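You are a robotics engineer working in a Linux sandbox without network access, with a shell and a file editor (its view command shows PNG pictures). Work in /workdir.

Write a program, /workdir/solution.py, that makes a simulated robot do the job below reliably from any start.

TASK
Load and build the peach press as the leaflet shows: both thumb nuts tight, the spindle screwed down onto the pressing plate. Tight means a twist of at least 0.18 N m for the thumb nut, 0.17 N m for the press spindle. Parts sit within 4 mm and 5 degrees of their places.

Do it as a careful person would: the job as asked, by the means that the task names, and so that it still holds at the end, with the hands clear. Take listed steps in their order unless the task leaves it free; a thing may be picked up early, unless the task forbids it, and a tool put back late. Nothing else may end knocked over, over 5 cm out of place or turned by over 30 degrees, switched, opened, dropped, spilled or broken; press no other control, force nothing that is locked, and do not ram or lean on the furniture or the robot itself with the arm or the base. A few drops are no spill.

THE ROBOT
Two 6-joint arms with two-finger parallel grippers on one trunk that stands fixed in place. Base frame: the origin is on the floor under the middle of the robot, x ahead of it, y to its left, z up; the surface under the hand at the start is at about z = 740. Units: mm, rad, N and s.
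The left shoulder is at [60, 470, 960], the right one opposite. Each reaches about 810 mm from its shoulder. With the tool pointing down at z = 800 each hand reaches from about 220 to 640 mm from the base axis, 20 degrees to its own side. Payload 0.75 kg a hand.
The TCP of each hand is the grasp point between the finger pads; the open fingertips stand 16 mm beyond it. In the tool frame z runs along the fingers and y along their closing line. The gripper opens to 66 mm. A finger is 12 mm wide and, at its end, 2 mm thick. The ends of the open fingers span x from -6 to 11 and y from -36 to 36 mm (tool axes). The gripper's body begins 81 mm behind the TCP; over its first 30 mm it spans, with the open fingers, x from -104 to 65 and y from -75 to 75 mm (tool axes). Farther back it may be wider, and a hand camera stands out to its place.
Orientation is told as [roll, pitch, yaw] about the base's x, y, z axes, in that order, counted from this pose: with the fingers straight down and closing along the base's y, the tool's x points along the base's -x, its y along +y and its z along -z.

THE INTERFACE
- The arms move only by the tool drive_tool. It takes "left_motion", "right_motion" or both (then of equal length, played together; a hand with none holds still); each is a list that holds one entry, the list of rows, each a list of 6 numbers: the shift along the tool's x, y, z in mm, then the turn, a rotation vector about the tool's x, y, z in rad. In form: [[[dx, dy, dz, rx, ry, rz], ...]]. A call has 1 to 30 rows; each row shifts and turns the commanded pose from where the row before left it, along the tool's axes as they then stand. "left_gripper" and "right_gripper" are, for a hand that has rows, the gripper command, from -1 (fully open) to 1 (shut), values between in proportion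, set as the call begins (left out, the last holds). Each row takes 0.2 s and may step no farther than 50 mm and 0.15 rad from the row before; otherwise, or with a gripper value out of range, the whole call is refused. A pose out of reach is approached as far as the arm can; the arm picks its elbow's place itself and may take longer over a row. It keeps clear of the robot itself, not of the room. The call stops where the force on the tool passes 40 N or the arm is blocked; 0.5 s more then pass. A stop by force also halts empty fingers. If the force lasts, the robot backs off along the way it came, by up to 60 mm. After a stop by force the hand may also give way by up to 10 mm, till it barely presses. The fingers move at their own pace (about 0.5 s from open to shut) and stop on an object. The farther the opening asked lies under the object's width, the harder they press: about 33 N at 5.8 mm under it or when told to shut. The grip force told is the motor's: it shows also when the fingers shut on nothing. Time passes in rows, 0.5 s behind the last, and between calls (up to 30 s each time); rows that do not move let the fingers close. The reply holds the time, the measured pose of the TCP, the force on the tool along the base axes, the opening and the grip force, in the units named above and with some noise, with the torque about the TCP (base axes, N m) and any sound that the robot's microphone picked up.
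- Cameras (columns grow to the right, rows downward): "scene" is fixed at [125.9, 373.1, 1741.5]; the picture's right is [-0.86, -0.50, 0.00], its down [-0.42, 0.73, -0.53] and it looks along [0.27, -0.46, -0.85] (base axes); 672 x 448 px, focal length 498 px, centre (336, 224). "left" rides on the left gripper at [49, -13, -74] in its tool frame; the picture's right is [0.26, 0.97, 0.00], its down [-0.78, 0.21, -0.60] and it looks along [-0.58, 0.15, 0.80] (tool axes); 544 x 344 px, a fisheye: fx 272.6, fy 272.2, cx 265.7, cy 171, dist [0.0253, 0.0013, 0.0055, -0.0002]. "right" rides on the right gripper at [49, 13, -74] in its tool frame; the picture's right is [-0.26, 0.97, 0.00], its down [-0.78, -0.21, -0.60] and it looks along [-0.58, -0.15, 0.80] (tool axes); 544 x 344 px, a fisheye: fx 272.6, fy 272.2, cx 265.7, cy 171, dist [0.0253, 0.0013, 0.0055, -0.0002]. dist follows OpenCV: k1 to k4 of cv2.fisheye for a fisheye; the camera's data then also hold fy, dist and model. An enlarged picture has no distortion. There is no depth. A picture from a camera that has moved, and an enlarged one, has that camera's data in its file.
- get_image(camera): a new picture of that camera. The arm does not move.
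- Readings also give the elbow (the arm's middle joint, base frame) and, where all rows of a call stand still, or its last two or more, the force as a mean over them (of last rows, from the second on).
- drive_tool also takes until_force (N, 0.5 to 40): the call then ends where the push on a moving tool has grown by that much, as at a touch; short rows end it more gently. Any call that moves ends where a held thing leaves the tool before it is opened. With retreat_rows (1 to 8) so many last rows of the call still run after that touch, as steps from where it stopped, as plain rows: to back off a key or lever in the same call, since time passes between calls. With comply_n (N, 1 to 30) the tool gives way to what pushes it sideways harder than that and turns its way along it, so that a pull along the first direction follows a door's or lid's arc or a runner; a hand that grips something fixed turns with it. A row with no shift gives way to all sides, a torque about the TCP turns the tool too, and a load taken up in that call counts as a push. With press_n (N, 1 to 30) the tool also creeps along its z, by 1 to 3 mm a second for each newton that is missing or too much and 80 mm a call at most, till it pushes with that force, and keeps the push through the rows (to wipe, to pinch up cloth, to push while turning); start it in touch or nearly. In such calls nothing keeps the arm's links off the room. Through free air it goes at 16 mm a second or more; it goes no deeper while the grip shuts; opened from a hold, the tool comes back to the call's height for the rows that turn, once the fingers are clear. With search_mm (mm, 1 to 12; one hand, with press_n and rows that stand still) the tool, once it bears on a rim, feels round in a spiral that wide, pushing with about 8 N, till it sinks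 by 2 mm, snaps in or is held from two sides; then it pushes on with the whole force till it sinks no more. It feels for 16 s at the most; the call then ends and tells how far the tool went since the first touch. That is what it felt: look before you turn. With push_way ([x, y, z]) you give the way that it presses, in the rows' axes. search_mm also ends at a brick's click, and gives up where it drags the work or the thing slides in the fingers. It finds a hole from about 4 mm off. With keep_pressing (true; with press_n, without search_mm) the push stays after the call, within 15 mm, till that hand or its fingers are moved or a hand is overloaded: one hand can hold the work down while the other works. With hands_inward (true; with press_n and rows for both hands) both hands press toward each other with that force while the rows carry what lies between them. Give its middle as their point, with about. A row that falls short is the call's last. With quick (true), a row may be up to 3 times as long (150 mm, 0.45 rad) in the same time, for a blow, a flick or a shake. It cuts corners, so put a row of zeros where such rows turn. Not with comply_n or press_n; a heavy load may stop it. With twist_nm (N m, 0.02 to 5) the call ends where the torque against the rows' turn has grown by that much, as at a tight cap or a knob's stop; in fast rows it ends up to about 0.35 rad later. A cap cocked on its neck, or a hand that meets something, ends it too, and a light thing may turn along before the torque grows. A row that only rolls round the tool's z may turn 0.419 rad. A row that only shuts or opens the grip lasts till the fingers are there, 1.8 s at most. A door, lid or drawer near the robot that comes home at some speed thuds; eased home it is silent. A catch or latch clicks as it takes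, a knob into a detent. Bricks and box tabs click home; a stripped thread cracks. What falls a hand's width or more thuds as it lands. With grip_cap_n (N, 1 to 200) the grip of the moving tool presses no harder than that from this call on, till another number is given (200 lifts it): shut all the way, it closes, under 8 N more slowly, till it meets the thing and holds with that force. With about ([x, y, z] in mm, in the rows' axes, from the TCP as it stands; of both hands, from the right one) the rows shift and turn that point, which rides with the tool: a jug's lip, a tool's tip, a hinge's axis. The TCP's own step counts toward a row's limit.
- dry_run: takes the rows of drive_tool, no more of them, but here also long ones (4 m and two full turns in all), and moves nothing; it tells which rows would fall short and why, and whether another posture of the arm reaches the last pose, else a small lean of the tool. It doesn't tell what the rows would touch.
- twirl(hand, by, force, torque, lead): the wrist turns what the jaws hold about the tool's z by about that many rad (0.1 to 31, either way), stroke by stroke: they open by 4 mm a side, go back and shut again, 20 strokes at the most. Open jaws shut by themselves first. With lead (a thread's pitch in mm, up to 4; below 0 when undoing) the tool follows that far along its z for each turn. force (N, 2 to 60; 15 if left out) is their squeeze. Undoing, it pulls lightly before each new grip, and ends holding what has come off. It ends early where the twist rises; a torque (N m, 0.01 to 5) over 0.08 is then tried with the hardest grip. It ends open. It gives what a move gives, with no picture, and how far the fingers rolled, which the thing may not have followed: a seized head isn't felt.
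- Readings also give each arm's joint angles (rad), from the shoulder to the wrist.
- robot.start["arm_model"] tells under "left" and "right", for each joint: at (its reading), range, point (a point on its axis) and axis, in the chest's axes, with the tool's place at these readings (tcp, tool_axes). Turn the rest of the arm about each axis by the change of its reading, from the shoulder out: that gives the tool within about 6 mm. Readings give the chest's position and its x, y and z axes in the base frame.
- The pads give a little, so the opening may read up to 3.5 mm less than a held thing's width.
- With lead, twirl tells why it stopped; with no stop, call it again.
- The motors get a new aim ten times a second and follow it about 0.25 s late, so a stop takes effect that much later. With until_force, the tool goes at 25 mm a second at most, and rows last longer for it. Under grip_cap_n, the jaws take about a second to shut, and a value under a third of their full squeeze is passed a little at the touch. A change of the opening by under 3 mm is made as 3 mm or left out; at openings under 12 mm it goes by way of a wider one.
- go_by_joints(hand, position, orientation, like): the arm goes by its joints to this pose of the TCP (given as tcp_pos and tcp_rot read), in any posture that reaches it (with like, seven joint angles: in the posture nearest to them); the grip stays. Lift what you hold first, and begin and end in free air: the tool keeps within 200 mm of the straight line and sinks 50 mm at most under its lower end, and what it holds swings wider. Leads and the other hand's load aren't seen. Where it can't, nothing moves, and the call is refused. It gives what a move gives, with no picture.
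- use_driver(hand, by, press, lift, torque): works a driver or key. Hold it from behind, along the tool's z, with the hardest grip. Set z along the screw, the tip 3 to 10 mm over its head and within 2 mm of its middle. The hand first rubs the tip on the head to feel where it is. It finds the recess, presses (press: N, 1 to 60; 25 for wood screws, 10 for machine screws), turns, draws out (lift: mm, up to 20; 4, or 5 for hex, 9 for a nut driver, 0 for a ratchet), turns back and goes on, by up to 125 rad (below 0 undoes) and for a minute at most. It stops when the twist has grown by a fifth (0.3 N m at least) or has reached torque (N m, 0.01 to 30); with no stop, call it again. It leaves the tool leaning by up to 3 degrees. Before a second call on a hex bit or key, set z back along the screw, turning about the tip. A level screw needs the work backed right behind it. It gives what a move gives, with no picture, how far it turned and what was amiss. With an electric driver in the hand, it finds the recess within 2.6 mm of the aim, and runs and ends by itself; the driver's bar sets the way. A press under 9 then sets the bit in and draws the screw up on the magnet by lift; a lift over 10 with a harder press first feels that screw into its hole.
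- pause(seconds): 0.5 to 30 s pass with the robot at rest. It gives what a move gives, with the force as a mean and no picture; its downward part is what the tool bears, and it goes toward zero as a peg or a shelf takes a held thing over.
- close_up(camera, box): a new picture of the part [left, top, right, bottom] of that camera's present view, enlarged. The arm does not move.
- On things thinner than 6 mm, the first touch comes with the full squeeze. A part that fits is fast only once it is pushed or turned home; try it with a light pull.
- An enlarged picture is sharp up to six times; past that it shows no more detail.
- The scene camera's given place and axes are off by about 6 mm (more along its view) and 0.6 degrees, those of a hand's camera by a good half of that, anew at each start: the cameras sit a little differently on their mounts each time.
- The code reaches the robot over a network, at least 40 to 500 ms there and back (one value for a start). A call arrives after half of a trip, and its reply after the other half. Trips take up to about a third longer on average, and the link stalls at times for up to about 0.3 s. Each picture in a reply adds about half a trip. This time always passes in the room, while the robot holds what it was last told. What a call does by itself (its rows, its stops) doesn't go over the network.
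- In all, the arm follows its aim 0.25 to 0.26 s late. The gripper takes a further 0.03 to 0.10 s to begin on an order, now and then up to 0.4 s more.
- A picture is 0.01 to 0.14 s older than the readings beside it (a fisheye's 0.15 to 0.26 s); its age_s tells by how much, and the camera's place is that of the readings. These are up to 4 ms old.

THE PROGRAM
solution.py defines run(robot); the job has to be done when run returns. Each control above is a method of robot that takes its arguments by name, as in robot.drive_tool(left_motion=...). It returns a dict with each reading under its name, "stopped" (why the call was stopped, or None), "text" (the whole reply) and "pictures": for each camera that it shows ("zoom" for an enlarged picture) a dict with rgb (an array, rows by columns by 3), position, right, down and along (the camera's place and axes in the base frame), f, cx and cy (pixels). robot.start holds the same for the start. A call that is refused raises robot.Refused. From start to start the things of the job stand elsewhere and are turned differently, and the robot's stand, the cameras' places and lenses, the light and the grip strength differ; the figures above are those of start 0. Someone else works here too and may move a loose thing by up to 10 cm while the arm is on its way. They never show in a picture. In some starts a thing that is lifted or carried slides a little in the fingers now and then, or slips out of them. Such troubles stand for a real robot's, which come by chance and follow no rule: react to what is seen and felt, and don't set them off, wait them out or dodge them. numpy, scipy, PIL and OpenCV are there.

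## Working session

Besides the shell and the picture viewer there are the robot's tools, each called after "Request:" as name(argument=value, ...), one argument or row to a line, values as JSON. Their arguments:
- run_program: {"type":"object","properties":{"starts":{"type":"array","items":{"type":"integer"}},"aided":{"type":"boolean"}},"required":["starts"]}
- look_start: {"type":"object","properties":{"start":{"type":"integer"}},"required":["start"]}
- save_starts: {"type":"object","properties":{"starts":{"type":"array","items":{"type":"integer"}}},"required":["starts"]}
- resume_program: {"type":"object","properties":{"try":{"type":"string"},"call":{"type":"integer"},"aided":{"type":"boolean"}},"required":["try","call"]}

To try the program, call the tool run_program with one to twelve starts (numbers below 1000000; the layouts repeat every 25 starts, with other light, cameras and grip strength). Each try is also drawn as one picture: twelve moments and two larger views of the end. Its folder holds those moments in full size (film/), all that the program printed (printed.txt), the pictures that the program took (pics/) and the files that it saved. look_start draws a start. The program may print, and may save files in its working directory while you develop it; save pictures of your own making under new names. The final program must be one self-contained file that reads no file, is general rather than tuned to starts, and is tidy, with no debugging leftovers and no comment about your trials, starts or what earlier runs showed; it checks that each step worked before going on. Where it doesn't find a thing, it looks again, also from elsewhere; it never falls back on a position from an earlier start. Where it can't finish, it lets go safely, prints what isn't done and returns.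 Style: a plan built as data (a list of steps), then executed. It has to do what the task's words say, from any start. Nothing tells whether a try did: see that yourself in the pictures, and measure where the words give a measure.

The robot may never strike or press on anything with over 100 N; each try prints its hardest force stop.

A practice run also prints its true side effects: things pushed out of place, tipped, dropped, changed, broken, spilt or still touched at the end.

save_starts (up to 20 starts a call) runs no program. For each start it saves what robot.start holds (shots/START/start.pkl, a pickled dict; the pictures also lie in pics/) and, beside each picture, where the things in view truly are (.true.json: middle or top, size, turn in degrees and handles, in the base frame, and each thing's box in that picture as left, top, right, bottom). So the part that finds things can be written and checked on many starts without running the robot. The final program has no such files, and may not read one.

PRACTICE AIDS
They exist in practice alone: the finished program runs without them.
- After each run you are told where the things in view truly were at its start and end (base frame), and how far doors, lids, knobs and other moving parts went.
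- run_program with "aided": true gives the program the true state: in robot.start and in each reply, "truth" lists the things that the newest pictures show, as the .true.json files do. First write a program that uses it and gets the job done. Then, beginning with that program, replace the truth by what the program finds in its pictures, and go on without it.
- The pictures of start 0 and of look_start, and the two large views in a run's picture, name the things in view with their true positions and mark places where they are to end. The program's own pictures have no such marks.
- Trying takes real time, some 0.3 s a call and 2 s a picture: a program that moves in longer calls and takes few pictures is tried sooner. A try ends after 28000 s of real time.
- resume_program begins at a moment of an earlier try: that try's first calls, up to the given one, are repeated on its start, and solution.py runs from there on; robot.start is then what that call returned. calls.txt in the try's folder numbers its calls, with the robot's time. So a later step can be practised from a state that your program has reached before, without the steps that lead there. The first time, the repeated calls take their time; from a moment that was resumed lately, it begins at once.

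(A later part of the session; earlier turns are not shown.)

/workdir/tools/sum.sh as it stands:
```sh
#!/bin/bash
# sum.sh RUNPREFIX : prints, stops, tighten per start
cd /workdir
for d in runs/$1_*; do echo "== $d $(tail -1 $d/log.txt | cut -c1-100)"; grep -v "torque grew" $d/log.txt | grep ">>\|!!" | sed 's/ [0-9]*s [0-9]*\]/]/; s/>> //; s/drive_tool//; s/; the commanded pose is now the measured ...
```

Request:
run_program(
  starts=[59,60,63,64,66,69,58,51],
  aided=true,
)

```text
start 59: the program ran to its end; ended at 1590 s after 1009 calls; force stops 0; side effects: none; picture: runs/056_start59/film.png
truly, at the start (base frame, mm): press base middle [314.0, -12.0, 811.0], turned -1.0 degrees; juice pan middle [405.0, 147.0, 753.0], turned 8.0 degrees; drain plate middle [580.0, 222.0, 764.0], turned -93.0 degrees; press sleeve middle [454.0, 312.0, 773.0], turned -27.0 degrees; peach ring middle [272.0, -304.0, 752.0], turned -90.0 degrees; divider plate middle [584.0, 307.0, 762.0], turned -93.0 degrees; peach ring middle [272.0, -380.0, 752.0], turned -90.0 degrees; pressing plate middle [575.0, 137.0, 779.0], turned -93.0 degrees; cross bar middle [582.0, -521.0, 748.0], turned -93.0 degrees; thumb nut middle [554.0, -114.0, 748.0], turned -108.0 degrees; thumb nut middle [290.0, -161.0, 748.0], turned -47.0 degrees; press spindle middle [405.0, -243.0, 756.0], turned -124.0 degrees; fruit dish middle [272.0, -342.0, 744.0], turned -90.0 degrees; spindle rest middle [507.0, -360.0, 760.0], turned -90.0 degrees
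truly, at the end (base frame, mm): press base middle [300.0, -42.0, 811.0], turned -14.0 degrees; juice pan middle [300.0, -42.0, 765.0], turned 38.0 degrees; drain plate middle [300.0, -43.0, 760.0], turned -48.0 degrees; press sleeve middle [299.0, -43.0, 789.0], turned -53.0 degrees; peach ring middle [301.0, -43.0, 772.0], turned 5.0 degrees; divider plate middle [299.0, -42.0, 782.0], turned -136.0 degrees; peach ring middle [299.0, -44.0, 793.0], turned 1.0 degrees; pressing plate middle [299.0, -43.0, 820.0], turned -120.0 degrees; cross bar middle [299.0, -42.0, 863.0], turned 166.0 degrees; thumb nut middle [376.0, -61.0, 879.0], turned -110.0 degrees; thumb nut middle [224.0, -24.0, 879.0], turned 44.0 degrees; press spindle middle [299.0, -42.0, 879.0], turned 6.0 degrees; spindle rest middle [507.0, -360.0, 760.0], turned -90.0 degrees; fruit dish middle [272.0, -342.0, 744.0], turned -90.0 degrees

start 60: the program ran to its end; ended at 1619 s after 1197 calls; force stops 3, the hardest at 40 N; side effects: none; picture: runs/056_start60/film.png
truly, at the start (base frame, mm): press base middle [329.0, -138.0, 811.0], turned -143.0 degrees; juice pan middle [280.0, 102.0, 753.0], turned 177.0 degrees; drain plate middle [502.0, 264.0, 764.0], turned -106.0 degrees; press sleeve middle [278.0, 243.0, 773.0], turned -175.0 degrees; peach ring middle [296.0, -369.0, 752.0], turned -88.0 degrees; divider plate middle [525.0, 346.0, 762.0], turned -106.0 degrees; peach ring middle [298.0, -445.0, 752.0], turned -88.0 degrees; pressing plate middle [478.0, 182.0, 779.0], turned -106.0 degrees; cross bar middle [606.0, -96.0, 748.0], turned 119.0 degrees; thumb nut middle [506.0, -306.0, 748.0], turned 48.0 degrees; thumb nut middle [414.0, -308.0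, 748.0], turned 8.0 degrees; press spindle middle [605.0, -366.0, 758.0], turned 52.0 degrees; fruit dish middle [297.0, -407.0, 744.0], turned -88.0 degrees; plate board middle [502.0, 264.0, 750.0], turned -106.0 degrees; spindle rest middle [600.0, -315.0, 760.0], turned -79.0 degrees; leaflet middle [781.0, -60.0, 873.0], turned -90.0 degrees
truly, at the end (base frame, mm): press base middle [329.0, -138.0, 811.0], turned -143.0 degrees; juice pan middle [328.0, -138.0, 765.0], turned -180.0 degrees; press sleeve middle [328.0, -137.0, 789.0], turned 31.0 degrees; pressing plate middle [329.0, -138.0, 820.0], turned -176.0 degrees; cross bar middle [329.0, -139.0, 863.0], turned -143.0 degrees; thumb nut middle [267.0, -185.0, 879.0], turned 51.0 degrees; thumb nut middle [391.0, -90.0, 879.0], turned 17.0 degrees; press spindle middle [329.0, -139.0, 879.0], turned -55.0 degrees; fruit dish middle [300.0, -400.0, 744.0], turned -88.0 degrees; spindle rest middle [600.0, -315.0, 760.0], turned -79.0 degrees; plate board middle [502.0, 264.0, 750.0], turned -106.0 degrees

start 63: the program ran to its end; ended at 1641 s after 1169 calls; force stops 0; side effects: none; picture: runs/056_start63/film.png
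truly, at the start (base frame, mm): press base middle [402.0, 21.0, 811.0], turned -167.0 degrees; juice pan middle [375.0, 265.0, 753.0], turned 115.0 degrees; drain plate middle [579.0, 219.0, 764.0], turned -86.0 degrees; press sleeve middle [381.0, 401.0, 773.0], turned -90.0 degrees; peach ring middle [306.0, -286.0, 752.0], turned -95.0 degrees; divider plate middle [574.0, 304.0, 762.0], turned -86.0 degrees; peach ring middle [300.0, -362.0, 752.0], turned -95.0 degrees; pressing plate middle [585.0, 135.0, 779.0], turned -86.0 degrees; cross bar middle [624.0, -294.0, 758.0], turned 159.0 degrees; thumb nut middle [508.0, -108.0, 748.0], turned 40.0 degrees; thumb nut middle [461.0, -290.0, 748.0], turned -56.0 degrees; press spindle middle [308.0, -488.0, 756.0], turned -32.0 degrees; fruit dish middle [303.0, -324.0, 744.0], turned -95.0 degrees; plate board middle [579.0, 219.0, 750.0], turned -86.0 degrees; spindle rest middle [603.0, -241.0, 760.0], turned -84.0 degrees
truly, at the end (base frame, mm): press base middle [360.0, -75.0, 811.0], turned 151.0 degrees; juice pan middle [360.0, -74.0, 765.0], turned 179.0 degrees; drain plate middle [360.0, -75.0, 760.0], turned -113.0 degrees; press sleeve middle [360.0, -74.0, 789.0], turned -58.0 degrees; peach ring middle [360.0, -74.0, 772.0], turned -16.0 degrees; divider plate middle [360.0, -75.0, 782.0], turned -115.0 degrees; pressing plate middle [360.0, -73.0, 820.0], turned -156.0 degrees; cross bar middle [360.0, -75.0, 863.0], turned 151.0 degrees; thumb nut middle [428.0, -113.0, 879.0], turned 164.0 degrees; thumb nut middle [292.0, -37.0, 879.0], turned -49.0 degrees; press spindle middle [360.0, -75.0, 879.0], turned -87.0 degrees; fruit dish middle [303.0, -324.0, 744.0], turned -95.0 degrees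; spindle rest middle [603.0, -241.0, 760.0], turned -84.0 degrees

start 64: the program ran to its end; ended at 1396 s after 826 calls; force stops 0; side effects: none; picture: runs/056_start64/film.png
truly, at the start (base frame, mm): press base middle [551.0, -25.0, 811.0], turned -112.0 degrees; juice pan middle [346.0, 168.0, 753.0], turned 134.0 degrees; drain plate middle [532.0, 307.0, 764.0], turned -93.0 degrees; press sleeve middle [335.0, 333.0, 773.0], turned -101.0 degrees; peach ring middle [337.0, -272.0, 752.0], turned -90.0 degrees; divider plate middle [536.0, 392.0, 762.0], turned -93.0 degrees; peach ring middle [337.0, -348.0, 752.0], turned -90.0 degrees; pressing plate middle [528.0, 223.0, 779.0], turned -93.0 degrees; cross bar middle [435.0, -370.0, 748.0], turned -77.0 degrees; thumb nut middle [322.0, -453.0, 748.0], turned -42.0 degrees; thumb nut middle [253.0, -322.0, 748.0], turned -33.0 degrees; press spindle middle [624.0, -290.0, 771.0], turned 117.0 degrees; fruit dish middle [337.0, -310.0, 744.0], turned -90.0 degrees; spindle rest middle [612.0, -332.0, 760.0], turned -93.0 degrees; plate board middle [532.0, 307.0, 750.0], turned -93.0 degrees
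truly, at the end (base frame, mm): press base middle [374.0, -57.0, 811.0], turned -41.0 degrees; juice pan middle [375.0, -58.0, 765.0], turned -140.0 degrees; press sleeve middle [373.0, -58.0, 789.0], turned -59.0 degrees; peach ring middle [374.0, -60.0, 793.0], turned -22.0 degrees; divider plate middle [374.0, -57.0, 782.0], turned 16.0 degrees; peach ring middle [374.0, -58.0, 772.0], turned -177.0 degrees; pressing plate middle [374.0, -59.0, 820.0], turned -14.0 degrees; cross bar middle [368.0, -63.0, 881.0], turned -47.0 degrees; thumb nut middle [322.0, -453.0, 748.0], turned -42.0 degrees; thumb nut middle [253.0, -322.0, 748.0], turned -33.0 degrees; press spindle middle [624.0, -290.0, 771.0], turned 117.0 degrees; fruit dish middle [337.0, -310.0, 744.0], turned -90.0 degrees; plate board middle [532.0, 307.0, 750.0], turned -93.0 degrees
FAILED 9 Trouble('the cross bar could not be put in its place')

start 66: the program ran to its end; ended at 1501 s after 1100 calls; force stops 0; side effects: none; picture: runs/056_start66/film.png
truly, at the start (base frame, mm): press base middle [489.0, -26.0, 811.0], turned 81.0 degrees; juice pan middle [414.0, 207.0, 753.0], turned 25.0 degrees; drain plate middle [599.0, 315.0, 764.0], turned -118.0 degrees; press sleeve middle [397.0, 402.0, 773.0], turned -177.0 degrees; peach ring middle [319.0, -262.0, 752.0], turned -105.0 degrees; divider plate middle [638.0, 390.0, 762.0], turned -118.0 degrees; peach ring middle [300.0, -335.0, 752.0], turned -105.0 degrees; pressing plate middle [559.0, 240.0, 779.0], turned -118.0 degrees; cross bar middle [348.0, -391.0, 752.0], turned 52.0 degrees; thumb nut middle [363.0, -75.0, 748.0], turned -122.0 degrees; thumb nut middle [611.0, 50.0, 748.0], turned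 153.0 degrees; press spindle middle [657.0, -380.0, 756.0], turned 7.0 degrees; fruit dish middle [309.0, -298.0, 744.0], turned -105.0 degrees; plate board middle [599.0, 315.0, 750.0], turned -118.0 degrees; spindle rest middle [557.0, -310.0, 760.0], turned -90.0 degrees
truly, at the end (base frame, mm): press base middle [378.0, -67.0, 811.0], turned 127.0 degrees; juice pan middle [377.0, -66.0, 765.0], turned 29.0 degrees; drain plate middle [377.0, -66.0, 760.0], turned -126.0 degrees; press sleeve middle [378.0, -68.0, 789.0], turned -87.0 degrees; peach ring middle [375.0, -67.0, 793.0], turned -115.0 degrees; divider plate middle [377.0, -66.0, 782.0], turned -172.0 degrees; peach ring middle [376.0, -66.0, 772.0], turned -84.0 degrees; pressing plate middle [378.0, -67.0, 820.0], turned -52.0 degrees; cross bar middle [378.0, -67.0, 863.0], turned 127.0 degrees; thumb nut middle [331.0, -4.0, 879.0], turned -120.0 degrees; thumb nut middle [425.0, -129.0, 879.0], turned 106.0 degrees; press spindle middle [378.0, -67.0, 879.0], turned -173.0 degrees; fruit dish middle [309.0, -298.0, 744.0], turned -105.0 degrees; spindle rest middle [557.0, -310.0, 760.0], turned -90.0 degrees; plate board middle [599.0, 315.0, 750.0], turned -118.0 degrees

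start 69: the program ran to its end; ended at 1667 s after 1185 calls; force stops 0; side effects: none; picture: runs/056_start69/film.png
truly, at the start (base frame, mm): press base middle [406.0, 2.0, 811.0], turned -37.0 degrees; juice pan middle [372.0, 234.0, 753.0], turned -98.0 degrees; drain plate middle [582.0, 307.0, 764.0], turned -69.0 degrees; press sleeve middle [339.0, 391.0, 773.0], turned -137.0 degrees; peach ring middle [401.0, -172.0, 752.0], turned -86.0 degrees; divider plate middle [551.0, 386.0, 762.0], turned -69.0 degrees; peach ring middle [406.0, -248.0, 752.0], turned -86.0 degrees; pressing plate middle [612.0, 227.0, 779.0], turned -69.0 degrees; cross bar middle [658.0, -95.0, 748.0], turned 119.0 degrees; thumb nut middle [627.0, -174.0, 748.0], turned 70.0 degrees; thumb nut middle [446.0, -343.0, 748.0], turned 50.0 degrees; press spindle middle [741.0, -304.0, 756.0], turned -42.0 degrees; fruit dish middle [404.0, -210.0, 744.0], turned -86.0 degrees; spindle rest middle [544.0, -289.0, 760.0], turned -100.0 degrees; plate board middle [582.0, 307.0, 750.0], turned -69.0 degrees
truly, at the end (base frame, mm): press base middle [348.0, 114.0, 811.0], turned -60.0 degrees; juice pan middle [348.0, 114.0, 765.0], turned -114.0 degrees; drain plate middle [348.0, 115.0, 760.0], turned 122.0 degrees; press sleeve middle [348.0, 115.0, 789.0], turned -134.0 degrees; peach ring middle [349.0, 119.0, 793.0], turned 83.0 degrees; divider plate middle [348.0, 116.0, 782.0], turned -66.0 degrees; peach ring middle [347.0, 115.0, 772.0], turned 38.0 degrees; pressing plate middle [347.0, 115.0, 820.0], turned 107.0 degrees; cross bar middle [348.0, 114.0, 863.0], turned -60.0 degrees; thumb nut middle [309.0, 182.0, 879.0], turned 155.0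 degrees; thumb nut middle [387.0, 47.0, 879.0], turned 143.0 degrees; press spindle middle [348.0, 114.0, 879.0], turned 163.0 degrees; spindle rest middle [544.0, -289.0, 760.0], turned -100.0 degrees; fruit dish middle [404.0, -210.0, 744.0], turned -86.0 degrees; plate board middle [582.0, 307.0, 750.0], turned -69.0 degrees

start 58: the program ran to its end; ended at 1252 s after 904 calls; force stops 0; side effects: pp divider is still touched; picture: runs/056_start58/film.png
truly, at the start (base frame, mm): press base middle [542.0, 21.0, 811.0], turned 72.0 degrees; juice pan middle [358.0, 231.0, 753.0], turned 175.0 degrees; drain plate middle [589.0, 329.0, 764.0], turned -94.0 degrees; press sleeve middle [480.0, 259.0, 773.0], turned -32.0 degrees; peach ring middle [342.0, -294.0, 752.0], turned -87.0 degrees; divider plate middle [595.0, 414.0, 762.0], turned -94.0 degrees; peach ring middle [346.0, -370.0, 752.0], turned -87.0 degrees; pressing plate middle [583.0, 245.0, 779.0], turned -94.0 degrees; cross bar middle [390.0, -34.0, 748.0], turned 103.0 degrees; thumb nut middle [339.0, -173.0, 748.0], turned 25.0 degrees; thumb nut middle [536.0, -410.0, 748.0], turned -137.0 degrees; press spindle middle [493.0, -172.0, 756.0], turned 165.0 degrees; fruit dish middle [344.0, -332.0, 744.0], turned -87.0 degrees; plate board middle [589.0, 329.0, 750.0], turned -94.0 degrees
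truly, at the end (base frame, mm): press base middle [391.0, -67.0, 811.0], turned 139.0 degrees; juice pan middle [390.0, -67.0, 765.0], turned -64.0 degrees; drain plate middle [391.0, -67.0, 760.0], turned -13.0 degrees; press sleeve middle [480.0, 259.0, 773.0], turned -32.0 degrees; peach ring middle [390.0, -68.0, 772.0], turned -23.0 degrees; divider plate middle [426.0, 566.0, 769.0], turned -80.0 degrees; peach ring middle [346.0, -370.0, 752.0], turned -87.0 degrees; pressing plate middle [583.0, 245.0, 779.0], turned -94.0 degrees; cross bar middle [434.0, -343.0, 748.0], turned 91.0 degrees; thumb nut middle [324.0, 75.0, 748.0], turned -168.0 degrees; thumb nut middle [536.0, -410.0, 748.0], turned -137.0 degrees; press spindle middle [502.0, -256.0, 756.0], turned 162.0 degrees; plate board middle [589.0, 329.0, 750.0], turned -94.0 degrees; fruit dish middle [344.0, -332.0, 744.0], turned -87.0 degrees; spindle rest middle [607.0, -310.0, 760.0], turned -90.0 degrees
FAILED 5 Trouble('the divider plate cannot be passed to the other hand')

start 51: the program ran to its end; ended at 2316 s after 1306 calls; force stops 0; side effects: none; picture: runs/056_start51/film.png
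truly, at the start (base frame, mm): press base middle [546.0, -41.0, 811.0], turned -94.0 degrees; juice pan middle [359.0, 92.0, 753.0], turned 58.0 degrees; drain plate middle [542.0, 218.0, 764.0], turned -96.0 degrees; press sleeve middle [383.0, 446.0, 773.0], turned -23.0 degrees; peach ring middle [325.0, -266.0, 752.0], turned -106.0 degrees; divider plate middle [551.0, 302.0, 762.0], turned -96.0 degrees; peach ring middle [303.0, -339.0, 752.0], turned -106.0 degrees; pressing plate middle [532.0, 133.0, 779.0], turned -96.0 degrees; cross bar middle [407.0, -239.0, 748.0], turned 136.0 degrees; thumb nut middle [663.0, -116.0, 748.0], turned 118.0 degrees; thumb nut middle [640.0, -299.0, 748.0], turned -99.0 degrees; press spindle middle [566.0, -496.0, 756.0], turned 87.0 degrees; fruit dish middle [314.0, -302.0, 744.0], turned -106.0 degrees; plate board middle [542.0, 218.0, 750.0], turned -96.0 degrees; spindle rest middle [557.0, -310.0, 760.0], turned -90.0 degrees
truly, at the end (base frame, mm): press base middle [343.0, -114.0, 811.0], turned -104.0 degrees; juice pan middle [343.0, -115.0, 765.0], turned -154.0 degrees; drain plate middle [343.0, -115.0, 760.0], turned -36.0 degrees; press sleeve middle [344.0, -116.0, 789.0], turned 105.0 degrees; peach ring middle [342.0, -117.0, 793.0], turned -31.0 degrees; divider plate middle [343.0, -116.0, 782.0], turned -25.0 degrees; peach ring middle [343.0, -116.0, 772.0], turned -108.0 degrees; pressing plate middle [343.0, -115.0, 820.0], turned -93.0 degrees; cross bar middle [343.0, -115.0, 863.0], turned 76.0 degrees; thumb nut middle [324.0, -190.0, 879.0], turned -96.0 degrees; thumb nut middle [361.0, -39.0, 879.0], turned -79.0 degrees; press spindle middle [343.0, -115.0, 879.0], turned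 -30.0 degrees; fruit dish middle [314.0, -302.0, 744.0], turned -106.0 degrees; spindle rest middle [557.0, -310.0, 760.0], turned -90.0 degrees
```

```bash
cd /workdir && tools/sum.sh 056 130
```

```text
== runs/056_start51 [1306 2316s 2887] == end
[725] cross bar: it does not go down, trying again [727] !!  ['stopped in row 4 (right hand): the held thing left the tool'] [727] cross bar: the cross bar slipped out of the fingers [729] cross bar: looking for it again [964] first nut: tight at 0.34 N m [988] second nut: no hold, trying again [1140] second nut: tight at 0.35 N m [1303] press spindle: tight at 0.35 N m 
== runs/056_start58 
[206] !!  ['stops so far: 1', 'stopped in row 20 (left hand): the arm was blocked'] [301] drain plate: the drain plate cannot be passed to the other hand [319] drain plate: looking for it again [474] divider plate: the divider plate cannot be passed to the other hand [490] divider plate: looking for it again [511] divider plate: the divider plate cannot be passed to the other hand [526] divider plate: looking for it again [550] divider plate: the divider plate cannot be passed to the other hand [570] divider plate: looking for it again [595] divider plate: the divider plate cannot be passed to the other hand [612] divider plate: looking for it again [633] divider plate: the divider plate cannot be passed to the other hand [649] divider plate: looking for it again [671] divider plate: the divider plate cannot be passed to the other hand [687] divider plate: looking for it again [710] divider plate: the divider plate cannot be passed to the other hand [725] divider plate: looking for it again [745] divider plate: the divider plate cannot be passed to the other hand [762] divider plate: looking for it again [786] divider plate: the divider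 plate cannot be passed to the other hand [801] divider plate: looking for it again [827] divider plate: the divider plate cannot be passed to the other hand [841] divider plate: looking for it again [860] divider plate: the divider plate cannot be passed to the other hand [877] divider plate: looking for it again [904] divider plate: the divider plate cannot be passed to the other hand 
== runs/056_start59 [1009 1590s 2235] == end
[297] second peach ring: looking for it again [650] first nut: tight at 0.39 N m [833] second nut: tight at 0.38 N m [1006] press spindle: tight at 0.33 N m 
== runs/056_start60 [1197 1620s 2369] == end
[224] first peach ring: it does not go down, trying again [404] press sleeve: it does not sit well, taking it up again [560] !!  ['stops so far: 1, the hardest at 40 N', 'stopped in row 3 (left hand): the force on the tool passed its limit at 40 N ( [560] The left arm was stopped on its way. [562] !!  ['stops so far: 2, the hardest at 40 N', 'stopped in row 8 (left hand): the arm was blocked'] [562] The left arm was stopped on its way. [565] !!  ['stops so far: 3, the hardest at 40 N', 'stopped in row 10 (left hand): the force on the tool passed its limit at 40 N  [565] The left arm was stopped on its way. [565] cross bar: the left arm has no clear way [567] !!  ['stops so far: 4, the hardest at 40 N', 'stopped in row 4 (left hand): the force on the tool passed its limit at 40 N ( [567] The left arm was stopped on its way. [587] cross bar: looking for it again [639] cross bar: no hold, trying again [860] first nut: tight at 0.42 N m [1025] second nut: tight at 0.39 N m [1194] press spindle: tight at 0.35 N m 
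== runs/056_start63 [1169 1640s 2337] == end
[403] second peach ring: it does not sit well, taking it up again [440] second peach ring: it does not sit well, taking it up again [815] first nut: tight at 0.36 N m [991] second nut: tight at 0.35 N m [1166] press spindle: tight at 0.33 N m 
== runs/056_start64 
[365] press sleeve: the press sleeve cannot be made out in the fingers [381] press sleeve: looking for it again [389] press sleeve: looking for it again [401] press sleeve: looking for it again [414] press sleeve: looking for it again [426] press sleeve: looking for it again [436] press sleeve: the press sleeve is out of reach [438] press sleeve: looking for it again [444] press sleeve: the press sleeve is out of reach [446] press sleeve: looking for it again [647] cross bar: it does not go down, trying again [648] !!  ['stopped in row 8 (right hand): the held thing left the tool'] [648] cross bar: the cross bar slipped out of the fingers [650] cross bar: looking for it again [700] cross bar: looking for it again [714] cross bar: the cross bar is out of reach [716] cross bar: looking for it again [762] cross bar: looking for it again [815] cross bar: the cross bar is out of reach [817] cross bar: looking for it again 
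== runs/056_start66 [1100 1501s 2183] == end
[699] first nut: tight at 0.35 N m [919] second nut: tight at 0.35 N m [1097] press spindle: tight at 0.34 N m 
== runs/056_start69 [1185 1667s 2344] == end
[537] !!  ['stopped in row 6 (right hand): the held thing left the tool'] [537] cross bar: the cross bar slipped out of the fingers [539] cross bar: looking for it again [830] first nut: tight at 0.35 N m [1007] second nut: tight at 0.35 N m [1182] press spindle: tight at 0.34 N m 
```

View /workdir/runs/056_start64/film.png

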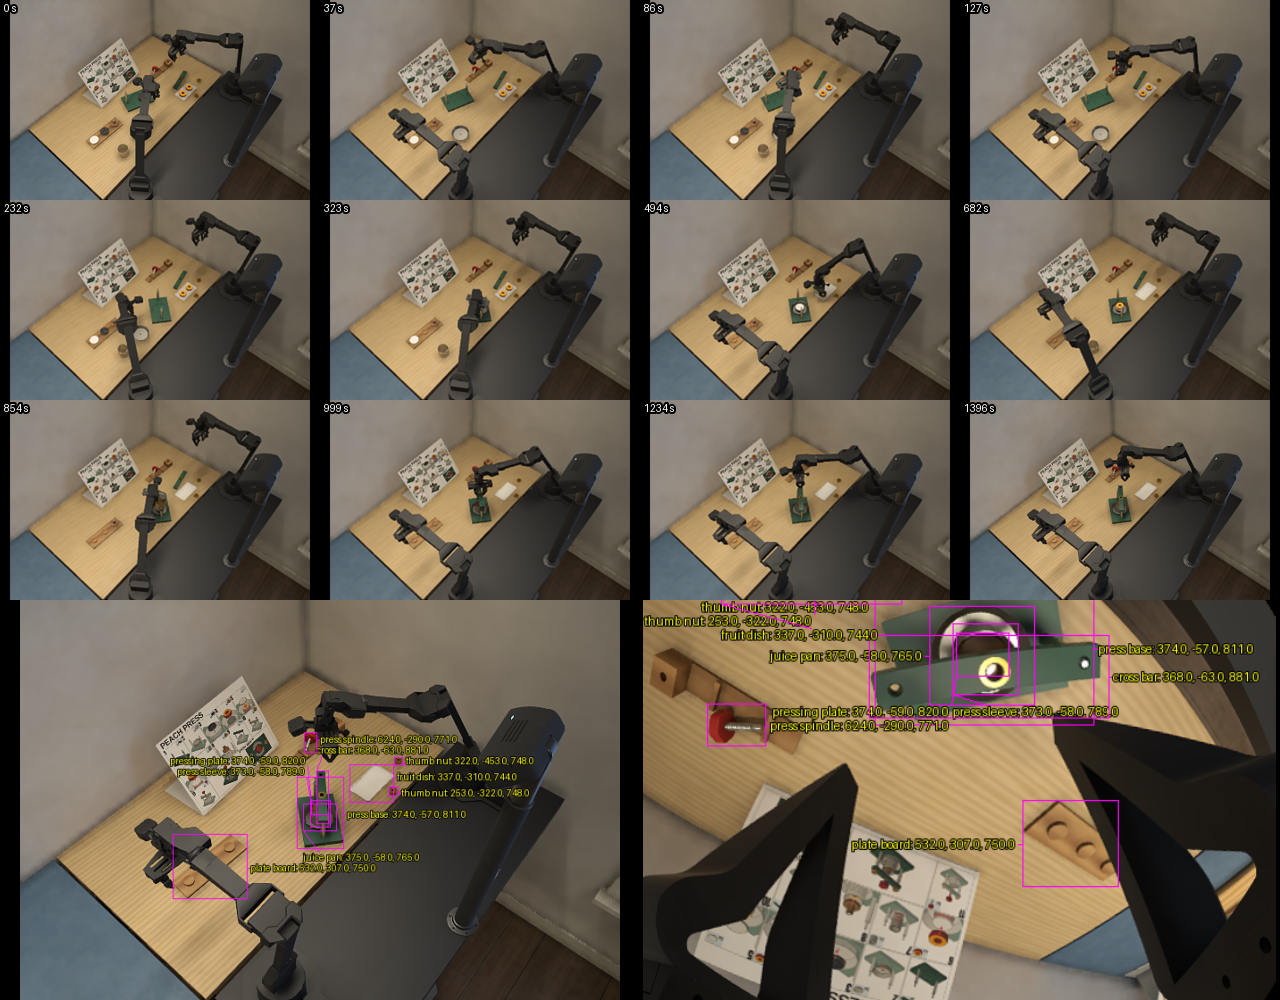

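```bash
cd /workdir && awk -F'[][ ]' '$2>=590' runs/056_start64/log.txt | cut -c1-170 | head -120
```

```text
[597 948s 1081]   ~ look sleeve(373,-57,789,-60,0) divider(374,-57,782,16,0) ring0(374,-58,772,-177,0) pressing(374,-59,822,-14,0)
[597 948s 1081]   measure_load PRESSER e0.87 p1.00 s0.56 moved [-0. -0. -0.] [-0.3 -0.3 -0. ] truth [ 4.  -4.1 -0.4]
[597 948s 1081]   measure_load PRESSER e0.87 p1.00 s0.56 moved [-0. -0. -0.] [-0.3 -0.3 -0.1] truth [ 4.  -4.1 -0.4]
[606 960s 1101]   ~ look sleeve(373,-58,789,-59,0) pressing(374,-59,820,-14,0)
[606 960s 1102]   measure PRESS e0.76 p0.65 s0.46 moved [ 0.2 -0.3 -0.1] [-0.8 -0.5  0.2] truth [ 4.6 -6.3  0.4]
[606 960s 1102]   is_seated PRESSER e0.94 p0.60 s1.00 moved [ 0.1 -0.   0.1] [ 0.1  0.9 -0. ] truth [ 4.7 -4.  -0.5]
[606 960s 1102] == 9 cross bar onto the studs
[612 975s 1111]   recheck BAR e0.90 p0.99 s0.85 moved [-1.4 -1.8  1. ] [-1.6 -0.3 -0.3] truth [ 4.6 -5.5  1. ]
[624 990s 1118]   grip right 29.8 20.7 tilt 1 q [0.21, 0.51, 1.95, 0.12, 0.69, 1.55]
[628 997s 1125]   ~ look bar(374,-60,910,-40,1)
[628 997s 1126]   measure_load BAR e0.85 p1.00 s0.62 moved [-0.  -2.2  0.1] [-0.1  0.   0.2] truth [ 4.8 -5.2 -0.9]
[628 997s 1126]   measure_load BAR e0.85 p1.00 s0.62 moved [-0.  -2.2  0.1] [-0.1  0.   0.2] truth [ 4.8 -5.2 -0.9]
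[630 999s 1129]   measure PRESS e0.65 p0.50 s0.22 moved [-0.9  1.2  1.1] [-0.5 -0.3 -1.7] truth [ 4.6 -7.3  1.6]
[647 1018s 1183] >> cross bar: it does not go down, trying again
[648 1020s 1192] !! drive_tool ['stopped in row 8 (right hand): the held thing left the tool; the commanded pose is now the measured one']
[648 1020s 1192] >> cross bar: the cross bar slipped out of the fingers
[650 1023s 1193] >> cross bar: looking for it again
[655 1030s 1198]   ~ look divider(374,-58,782,16,0) bar(371,-60,882,-44,7)
[658 1035s 1203]   examine BAR e0.07 p0.12 s0.56 moved [-4.5  6.5  1.1] [-0.3 -5.8 14. ] 
[658 1035s 1203]   examine BAR e0.12 p0.27 s0.81 moved [-2.7 -0.2  0.5] [ 2.7 14.8 -0.1] 
[658 1035s 1204]   examine BAR e0.10 p0.23 s0.87 moved [ 1.6 -0.1  5.9] [-5.1  5.1  0.9] 
[658 1035s 1204]   examine BAR e0.30 p0.38 s0.98 moved [-1.6 -0.3  1.7] [-1.4 11.1  2.3] 
[658 1035s 1205]   examine BAR e0.04 p0.15 s0.90 moved [1.  0.3 4.6] [-3.9 -5.6 -2.2] 
[658 1035s 1205]   examine BAR e0.02 p0.00 s0.56 moved [ 1.2 -4.  -2.2] [ 0.2  5.2 -5.5] 
[658 1035s 1206]   examine BAR e0.09 p0.17 s0.83 moved [ 0.3  0.1 -2.2] [3.4 8.3 2.1] 
[664 1046s 1215]   examine BAR e0.00 p0.00 s0.00 moved [ 0. -0.  0.] [0. 0. 0.] 
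[664 1046s 1215]   examine BAR e0.03 p0.00 s0.44 moved [-4.8 -1.3 -3.3] [ 0.7 -1.4 -1.6] 
[664 1046s 1216]   examine BAR e0.51 p0.96 s0.67 moved [4.1 5.  4.2] [4.5 5.9 4. ] 
[664 1046s 1216]   examine BAR e0.02 p0.11 s0.59 moved [-0.1 -0.1 -0.4] [-0.8  0.  -0.6] 
[664 1046s 1216]   examine BAR e0.67 p1.00 s0.44 moved [ 2.5 -6.1 -8.9] [-9.9  4.4 -3.9] 
[664 1046s 1217]   examine BAR e0.06 p0.84 s0.31 moved [0.2 1.3 4.7] [-6.8  1.  -1. ] 
[664 1046s 1217]   examine BAR e0.74 p0.50 s0.29 moved [ 0.7 -2.2  1.8] [-0.9  1.8 -5. ] 
[664 1046s 1217]   examine BAR e0.01 p0.00 s0.43 moved [-2.4  0.7  2.2] [ 0.6 -6.   1.9] 
[664 1046s 1218]   examine BAR e0.26 p0.39 s0.88 moved [  0.1   3.9 -15.7] [11.1 -7.6  6.6] 
[669 1060s 1227]   recheck BAR e0.09 p0.37 s0.39 moved [-0.4  4.3 -1.8] [9.6 0.8 6.2] 
[669 1060s 1228]   recheck BAR e0.69 p1.00 s0.30 moved [  9.2   7.3 -14.3] [16.2 -3.9 22.4] 
[670 1062s 1229]   grip left 0.0 16.8 tilt 20 q [-0.94, 0.55, 1.61, -0.25, 0.69, 0.65]
[687 1096s 1264]   examine BAR e0.43 p1.00 s0.87 moved [-0.7 -2.   4.3] [4.6 5.1 2.3] truth [12.5 11.5 15.3]
[687 1096s 1265]   examine BAR e0.16 p0.47 s0.92 moved [ 0.3 -4.3  6.2] [ 6.2 -4.   0.9] 
[687 1096s 1265]   examine BAR e0.47 p0.86 s0.84 moved [-0.8  0.6  6.6] [-16.    3.5  -1.1] truth [-3.7  4.2 20.9]
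[687 1096s 1265]   examine BAR e0.14 p0.62 s0.98 moved [-2.3  2.6  0.8] [-2.6 -7.7 -3.6] 
[687 1096s 1266]   examine BAR e0.79 p1.00 s0.75 moved [ 1.  -1.7  1.4] [-16.9  -4.   -1.3] truth [ 0.1  9.2 17.5]
[687 1096s 1266]   examine BAR e0.31 p0.62 s1.00 moved [-5.2  0.7  5.4] [-3.7 29.4  4.1] 
[687 1096s 1266]   examine BAR e0.43 p1.00 s0.75 moved [-0.3 -0.2  0.9] [-16.6  -1.1  -3.6] truth [12.4 10.8 10.5]
[687 1096s 1266]   examine BAR e0.11 p0.58 s1.00 moved [-0.7  0.9  1.1] [-5.   5.8  1.5] 
[687 1096s 1267]   examine BAR e0.74 p0.84 s0.94 moved [-0.5 -6.1 -3.5] [-24.6   2.8   0.4] 
[691 1105s 1273]   recheck BAR e0.18 p0.91 s0.67 moved [-6.8  7.   2.9] [13.9  2.9 -5.7] truth [ 4.2  4.2 11.8]
[691 1105s 1273]   recheck BAR e0.54 p0.92 s0.78 moved [-5.8  5.  13.2] [-1.9  3.9 -5.4] truth [-3.4 -2.5  8.6]
[695 1110s 1284]   ~ look bar(369,-62,882,-46,7)
[695 1110s 1284]   recheck BAR e0.53 p0.97 s0.87 moved [ 1.5 -8.5 -6.4] [ 1.7  0.8 -6. ] truth [-1.4  0.2 19.1]
[695 1110s 1285]   recheck BAR e0.48 p1.00 s0.89 moved [-4.5  4.1 -4.9] [ 1.2 -0.6  6.1] truth [ 3.7 -1.2  5.9]
[700 1117s 1298]   ~ look bar(368,-63,881,-48,7)
[700 1117s 1299]   recheck BAR e0.44 p1.00 s0.95 moved [-1.1 -1.6  5.4] [1.8 2.7 1.9] truth [-4.7 -4.5 19. ]
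[700 1117s 1299]   recheck BAR e0.47 p1.00 s0.76 moved [4.2 8.6 6.6] [ -0.6   5.2 -11.7] truth [-9.2  2.2 10.3]
[700 1117s 1299] >> cross bar: looking for it again
[707 1130s 1310]   examine BAR e0.25 p0.50 s0.53 moved [-0.1  0.6 -1.2] [-0.4 22.5  3.8] 
[707 1130s 1311]   examine BAR e0.26 p0.43 s0.45 moved [-1.8 -1.6  2.7] [  8.2   1.8 -24.5] 
[707 1130s 1311]   examine BAR e0.08 p0.27 s0.86 moved [ 1.9  2.6 -0.2] [ 5.  -2.7  0.3] 
[707 1130s 1311]   examine BAR e0.41 p0.50 s0.38 moved [-2.2  2.5  1. ] [ -1.2 -11.3  15.9] 
[707 1130s 1312]   examine BAR e0.37 p0.00 s0.70 moved [ 3.1 -0.7  2.2] [  0.1 -18.7   0.4] 
[707 1130s 1312]   examine BAR e0.29 p0.00 s0.36 moved [-0.1 -2.4  2.8] [ -0.3 -17.1  -4. ] 
[707 1130s 1313]   examine BAR e0.07 p0.00 s0.71 moved [ 0.8 -6.  -2.5] [ 1.2  4.8 -1.9] 
[707 1130s 1313]   examine BAR e0.08 p0.25 s0.74 moved [ 0.1 -0.4  5. ] [-5.6 -0.7 -1.1] 
[714 1145s 1327]   examine BAR e0.22 p0.64 s0.60 moved [-2.6 -2.5 -2.4] [1.8 5.7 6. ] 
[714 1145s 1328]   examine BAR e0.23 p0.62 s0.67 moved [ 2.3 -3.4  0.3] [-11.2  -0.   -0.2] 
[714 1145s 1328]   examine BAR e0.37 p1.00 s0.58 moved [ 5.4 -3.1  4.4] [-3.3  4.1 -7.7] 
[714 1145s 1329]   examine BAR e0.19 p0.60 s0.62 moved [0.1 1.5 5.4] [-2.  -0.1 -0.3] 
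[714 1145s 1329]   examine BAR e0.15 p0.56 s0.92 moved [ 0.1 -2.  -3.2] [ 1.4  3.  -1.9] 
[714 1145s 1330]   examine BAR e0.76 p1.00 s0.65 moved [ 5.5  0.2 -0.4] [-11.4  -2.6 -27.2] 
[714 1145s 1330]   examine BAR e0.12 p0.84 s0.71 moved [ 0.8 -1.5  2.5] [-4.6  1.3 -0.3] 
[714 1145s 1331]   examine BAR e0.30 p0.75 s0.54 moved [ 1.  -6.1  2.1] [-11.4   1.7   7.3] 
[714 1145s 1331]   examine BAR e0.23 p0.56 s0.89 moved [3.6 0.9 3.9] [1.2 0.9 2.9] 
[714 1145s 1332] >> cross bar: the cross bar is out of reach
[716 1153s 1335] >> cross bar: looking for it again
[723 1164s 1343]   examine BAR e0.37 p0.00 s0.51 moved [0.8 1.7 0.3] [-1.1 -0.5 -2.8] 
[723 1164s 1343]   examine BAR e0.06 p0.18 s0.87 moved [ 0.7 -1.5 -1.6] [ 2.   2.9 -5.3] 
[723 1164s 1344]   examine BAR e0.19 p0.30 s0.71 moved [0.3 0.6 3.5] [ 4.7 -2.7  0.9] 
[723 1164s 1344]   examine BAR e0.34 p0.44 s1.00 moved [1.2 0.7 7.1] [-10.9  -3.3   1.3] 
[723 1164s 1345]   examine BAR e0.50 p0.00 s1.00 moved [ 0.1 -0.5  0.5] [-1.2 -4.6  2.1] 
[723 1164s 1345]   examine BAR e0.39 p0.30 s0.75 moved [-2.9 -2.6 -2.9] [-11.6  17.4   0.3] 
[723 1164s 1346]   examine BAR e0.40 p0.00 s0.69 moved [-1.  -2.1 -0.4] [-1.1  0.1  2.8] 
[723 1164s 1346]   examine BAR e0.04 p0.00 s0.59 moved [0.3 0.2 0.3] [ 0.   6.2 -1.2] 
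[723 1164s 1346]   examine BAR e0.30 p0.30 s1.00 moved [0.9 3.  0.2] [17.7 -2.  -1.8] 
[730 1183s 1360]   examine BAR e0.13 p0.78 s0.57 moved [  0.5 -11.4   3.8] [ 0.8 -1.3 -8.4] truth [-9.1 13.  -4.6]
[730 1183s 1361]   examine BAR e0.07 p0.67 s0.69 moved [ 8.3  0.3 -3.6] [-7.1  6.1 -6.1] 
[730 1183s 1361]   examine BAR e0.24 p0.92 s0.64 moved [-4.2  1.3  0.8] [-0.1 -7.4 -7.7] truth [-13.   11.   -0.1]
[730 1183s 1362]   examine BAR e0.45 p0.60 s0.59 moved [-0.6 -3.3 -2.3] [-13.   -0.4  -1. ] 
[730 1183s 1362]   examine BAR e0.60 p0.75 s0.61 moved [-0.9 -2.2  0.7] [-13.    0.2   0.5] 
[730 1183s 1363]   examine BAR e0.09 p0.54 s0.67 moved [ 5.9 -1.2  4.4] [-7.3 -2.1  7.2] 
[730 1183s 1364]   examine BAR e0.15 p0.98 s0.61 moved [-2.5  6.7 -0.7] [-5.1 -3.1  7.8] truth [-9.7 17.3  2.3]
[730 1183s 1364]   examine BAR e0.12 p0.33 s0.71 moved [2.4 1.8 2.6] [-3.6 11.2  0.5] 
[730 1183s 1365]   examine BAR e0.09 p0.58 s0.86 moved [-6.3  4.3  9.1] [ 3.1 -3.4 -4.5] 
[734 1198s 1373]   recheck BAR e0.09 p0.52 s0.56 moved [-1.   7.1 -2.4] [ 0.5  1.5 -5.8] 
[734 1198s 1374]   recheck BAR e0.25 p0.71 s0.47 moved [  2.5 -15.   23. ] [ 0.9  6.4 -9.5] 
[745 1220s 1391]   examine BAR e0.15 p0.64 s0.81 moved [-3.7 -3.4  0.4] [-4.6 -3.4  3. ] truth [  5.4 -21.9  11.3]
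[745 1220s 1391]   examine BAR e0.30 p0.70 s1.00 moved [ 1.6 -0.7 -0.9] [-2.1 -7.  -2.5] 
[745 1220s 1392]   examine BAR e0.64 p0.83 s0.72 moved [-0.5  2.5 10.4] [-12.4  -7.4  -0.1] truth [ 17.5 -14.8  -4.9]
[745 1220s 1392]   examine BAR e0.17 p0.56 s1.00 moved [ 4.9 -1.4 -5.1] [ -6.1 -17.6   2.4] 
[745 1220s 1392]   examine BAR e0.25 p0.68 s0.98 moved [-0.9  0.9  0.9] [-6.7 -0.1 -0.6] 
[745 1220s 1392]   examine BAR e0.74 p1.00 s0.79 moved [3.  2.1 1.9] [-12.3  -1.8 -17.7] 
[745 1220s 1393]   examine BAR e0.40 p0.71 s1.00 moved [ 3.3  0.2 -0.3] [-2.   3.5  2.6] 
[745 1220s 1393]   examine BAR e0.48 p1.00 s0.79 moved [-2.8 10.1 -0.7] [ 2.6  3.6 14.3] 
[745 1220s 1394]   examine BAR e0.64 p0.87 s0.99 moved [0.7 1.7 7.7] [-7.8 -0.2  3.6] 
[748 1229s 1405]   recheck BAR e0.10 p0.65 s0.73 moved [  5.3 -11.3  -3. ] [  9.2   8.8 -16.3] 
[748 1229s 1406]   recheck BAR e0.13 p0.92 s0.65 moved [ 10.5  -4.4 -29.3] [-7.   8.3 -7.9] 
[757 1245s 1427]   examine BAR e0.47 p1.00 s0.73 moved [-3.6 -3.5 -1.8] [-13.5   1.5  -0.1] truth [6.7 4.4 9.9]
[757 1245s 1427]   examine BAR e0.13 p0.65 s0.95 moved [-6.  -2.2  1.7] [ 6.2 -2.  -4.1] 
[757 1245s 1428]   examine BAR e0.53 p0.93 s0.97 moved [1.  2.2 7.3] [-12.8   0.    1.3] truth [-2.  -7.7 22.9]
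[757 1245s 1428]   examine BAR e0.07 p0.47 s1.00 moved [ 0.9 -0.2 -0.6] [-2.4 -7.6  0.1] 
[757 1245s 1429]   examine BAR e0.27 p0.91 s0.66 moved [ 3.  -0.3  0.5] [-2.1 -8.2  0.2] truth [11.2  6.9 19. ]
[757 1245s 1429]   examine BAR e0.07 p0.75 s1.00 moved [ 2.8 -1.   0.8] [-9.7  6.  -1.7] 
[757 1245s 1429]   examine BAR e0.51 p1.00 s0.79 moved [ 0.2 -7.   2.2] [-13.5   0.   -0.1] truth [8.8 2.2 9.9]
[757 1245s 1430]   examine BAR e0.10 p0.70 s0.95 moved [-2.  -0.2 -0.5] [-6.5 -2.1 -5.2] truth [-13.5 -22.9  12.5]
[757 1245s 1430]   examine BAR e0.34 p1.00 s0.86 moved [-2.5 -0.2  2.3] [ 4.9 -3.6 -1.4] 
[762 1258s 1439]   recheck BAR e0.17 p0.35 s0.82 moved [-3.7 16.6  5. ] [ 0.5 -1.8  4.1] truth [  7.9  -5.9 -21. ]
[762 1258s 1439]   recheck BAR e0.15 p0.36 s0.44 moved [  1.3 -16.   -8.6] [-2.6 -9.8 25.8] truth [ -5.8 -11.    5.4]
[762 1258s 1439] >> cross bar: looking for it again
[770 1274s 1451]   examine BAR e0.22 p0.61 s0.42 moved [-2.7  0.9 -1.9] [ 0.3 22.5 -3.4] 
[770 1274s 1451]   examine BAR e0.08 p0.25 s0.78 moved [ 5.1  2.3 -1. ] [-1.9  0.3 -0.9] 
[770 1274s 1452]   examine BAR e0.23 p0.43 s0.57 moved [-1.4 -1.6  3.7] [  9.2   1.4 -27. ] 
```

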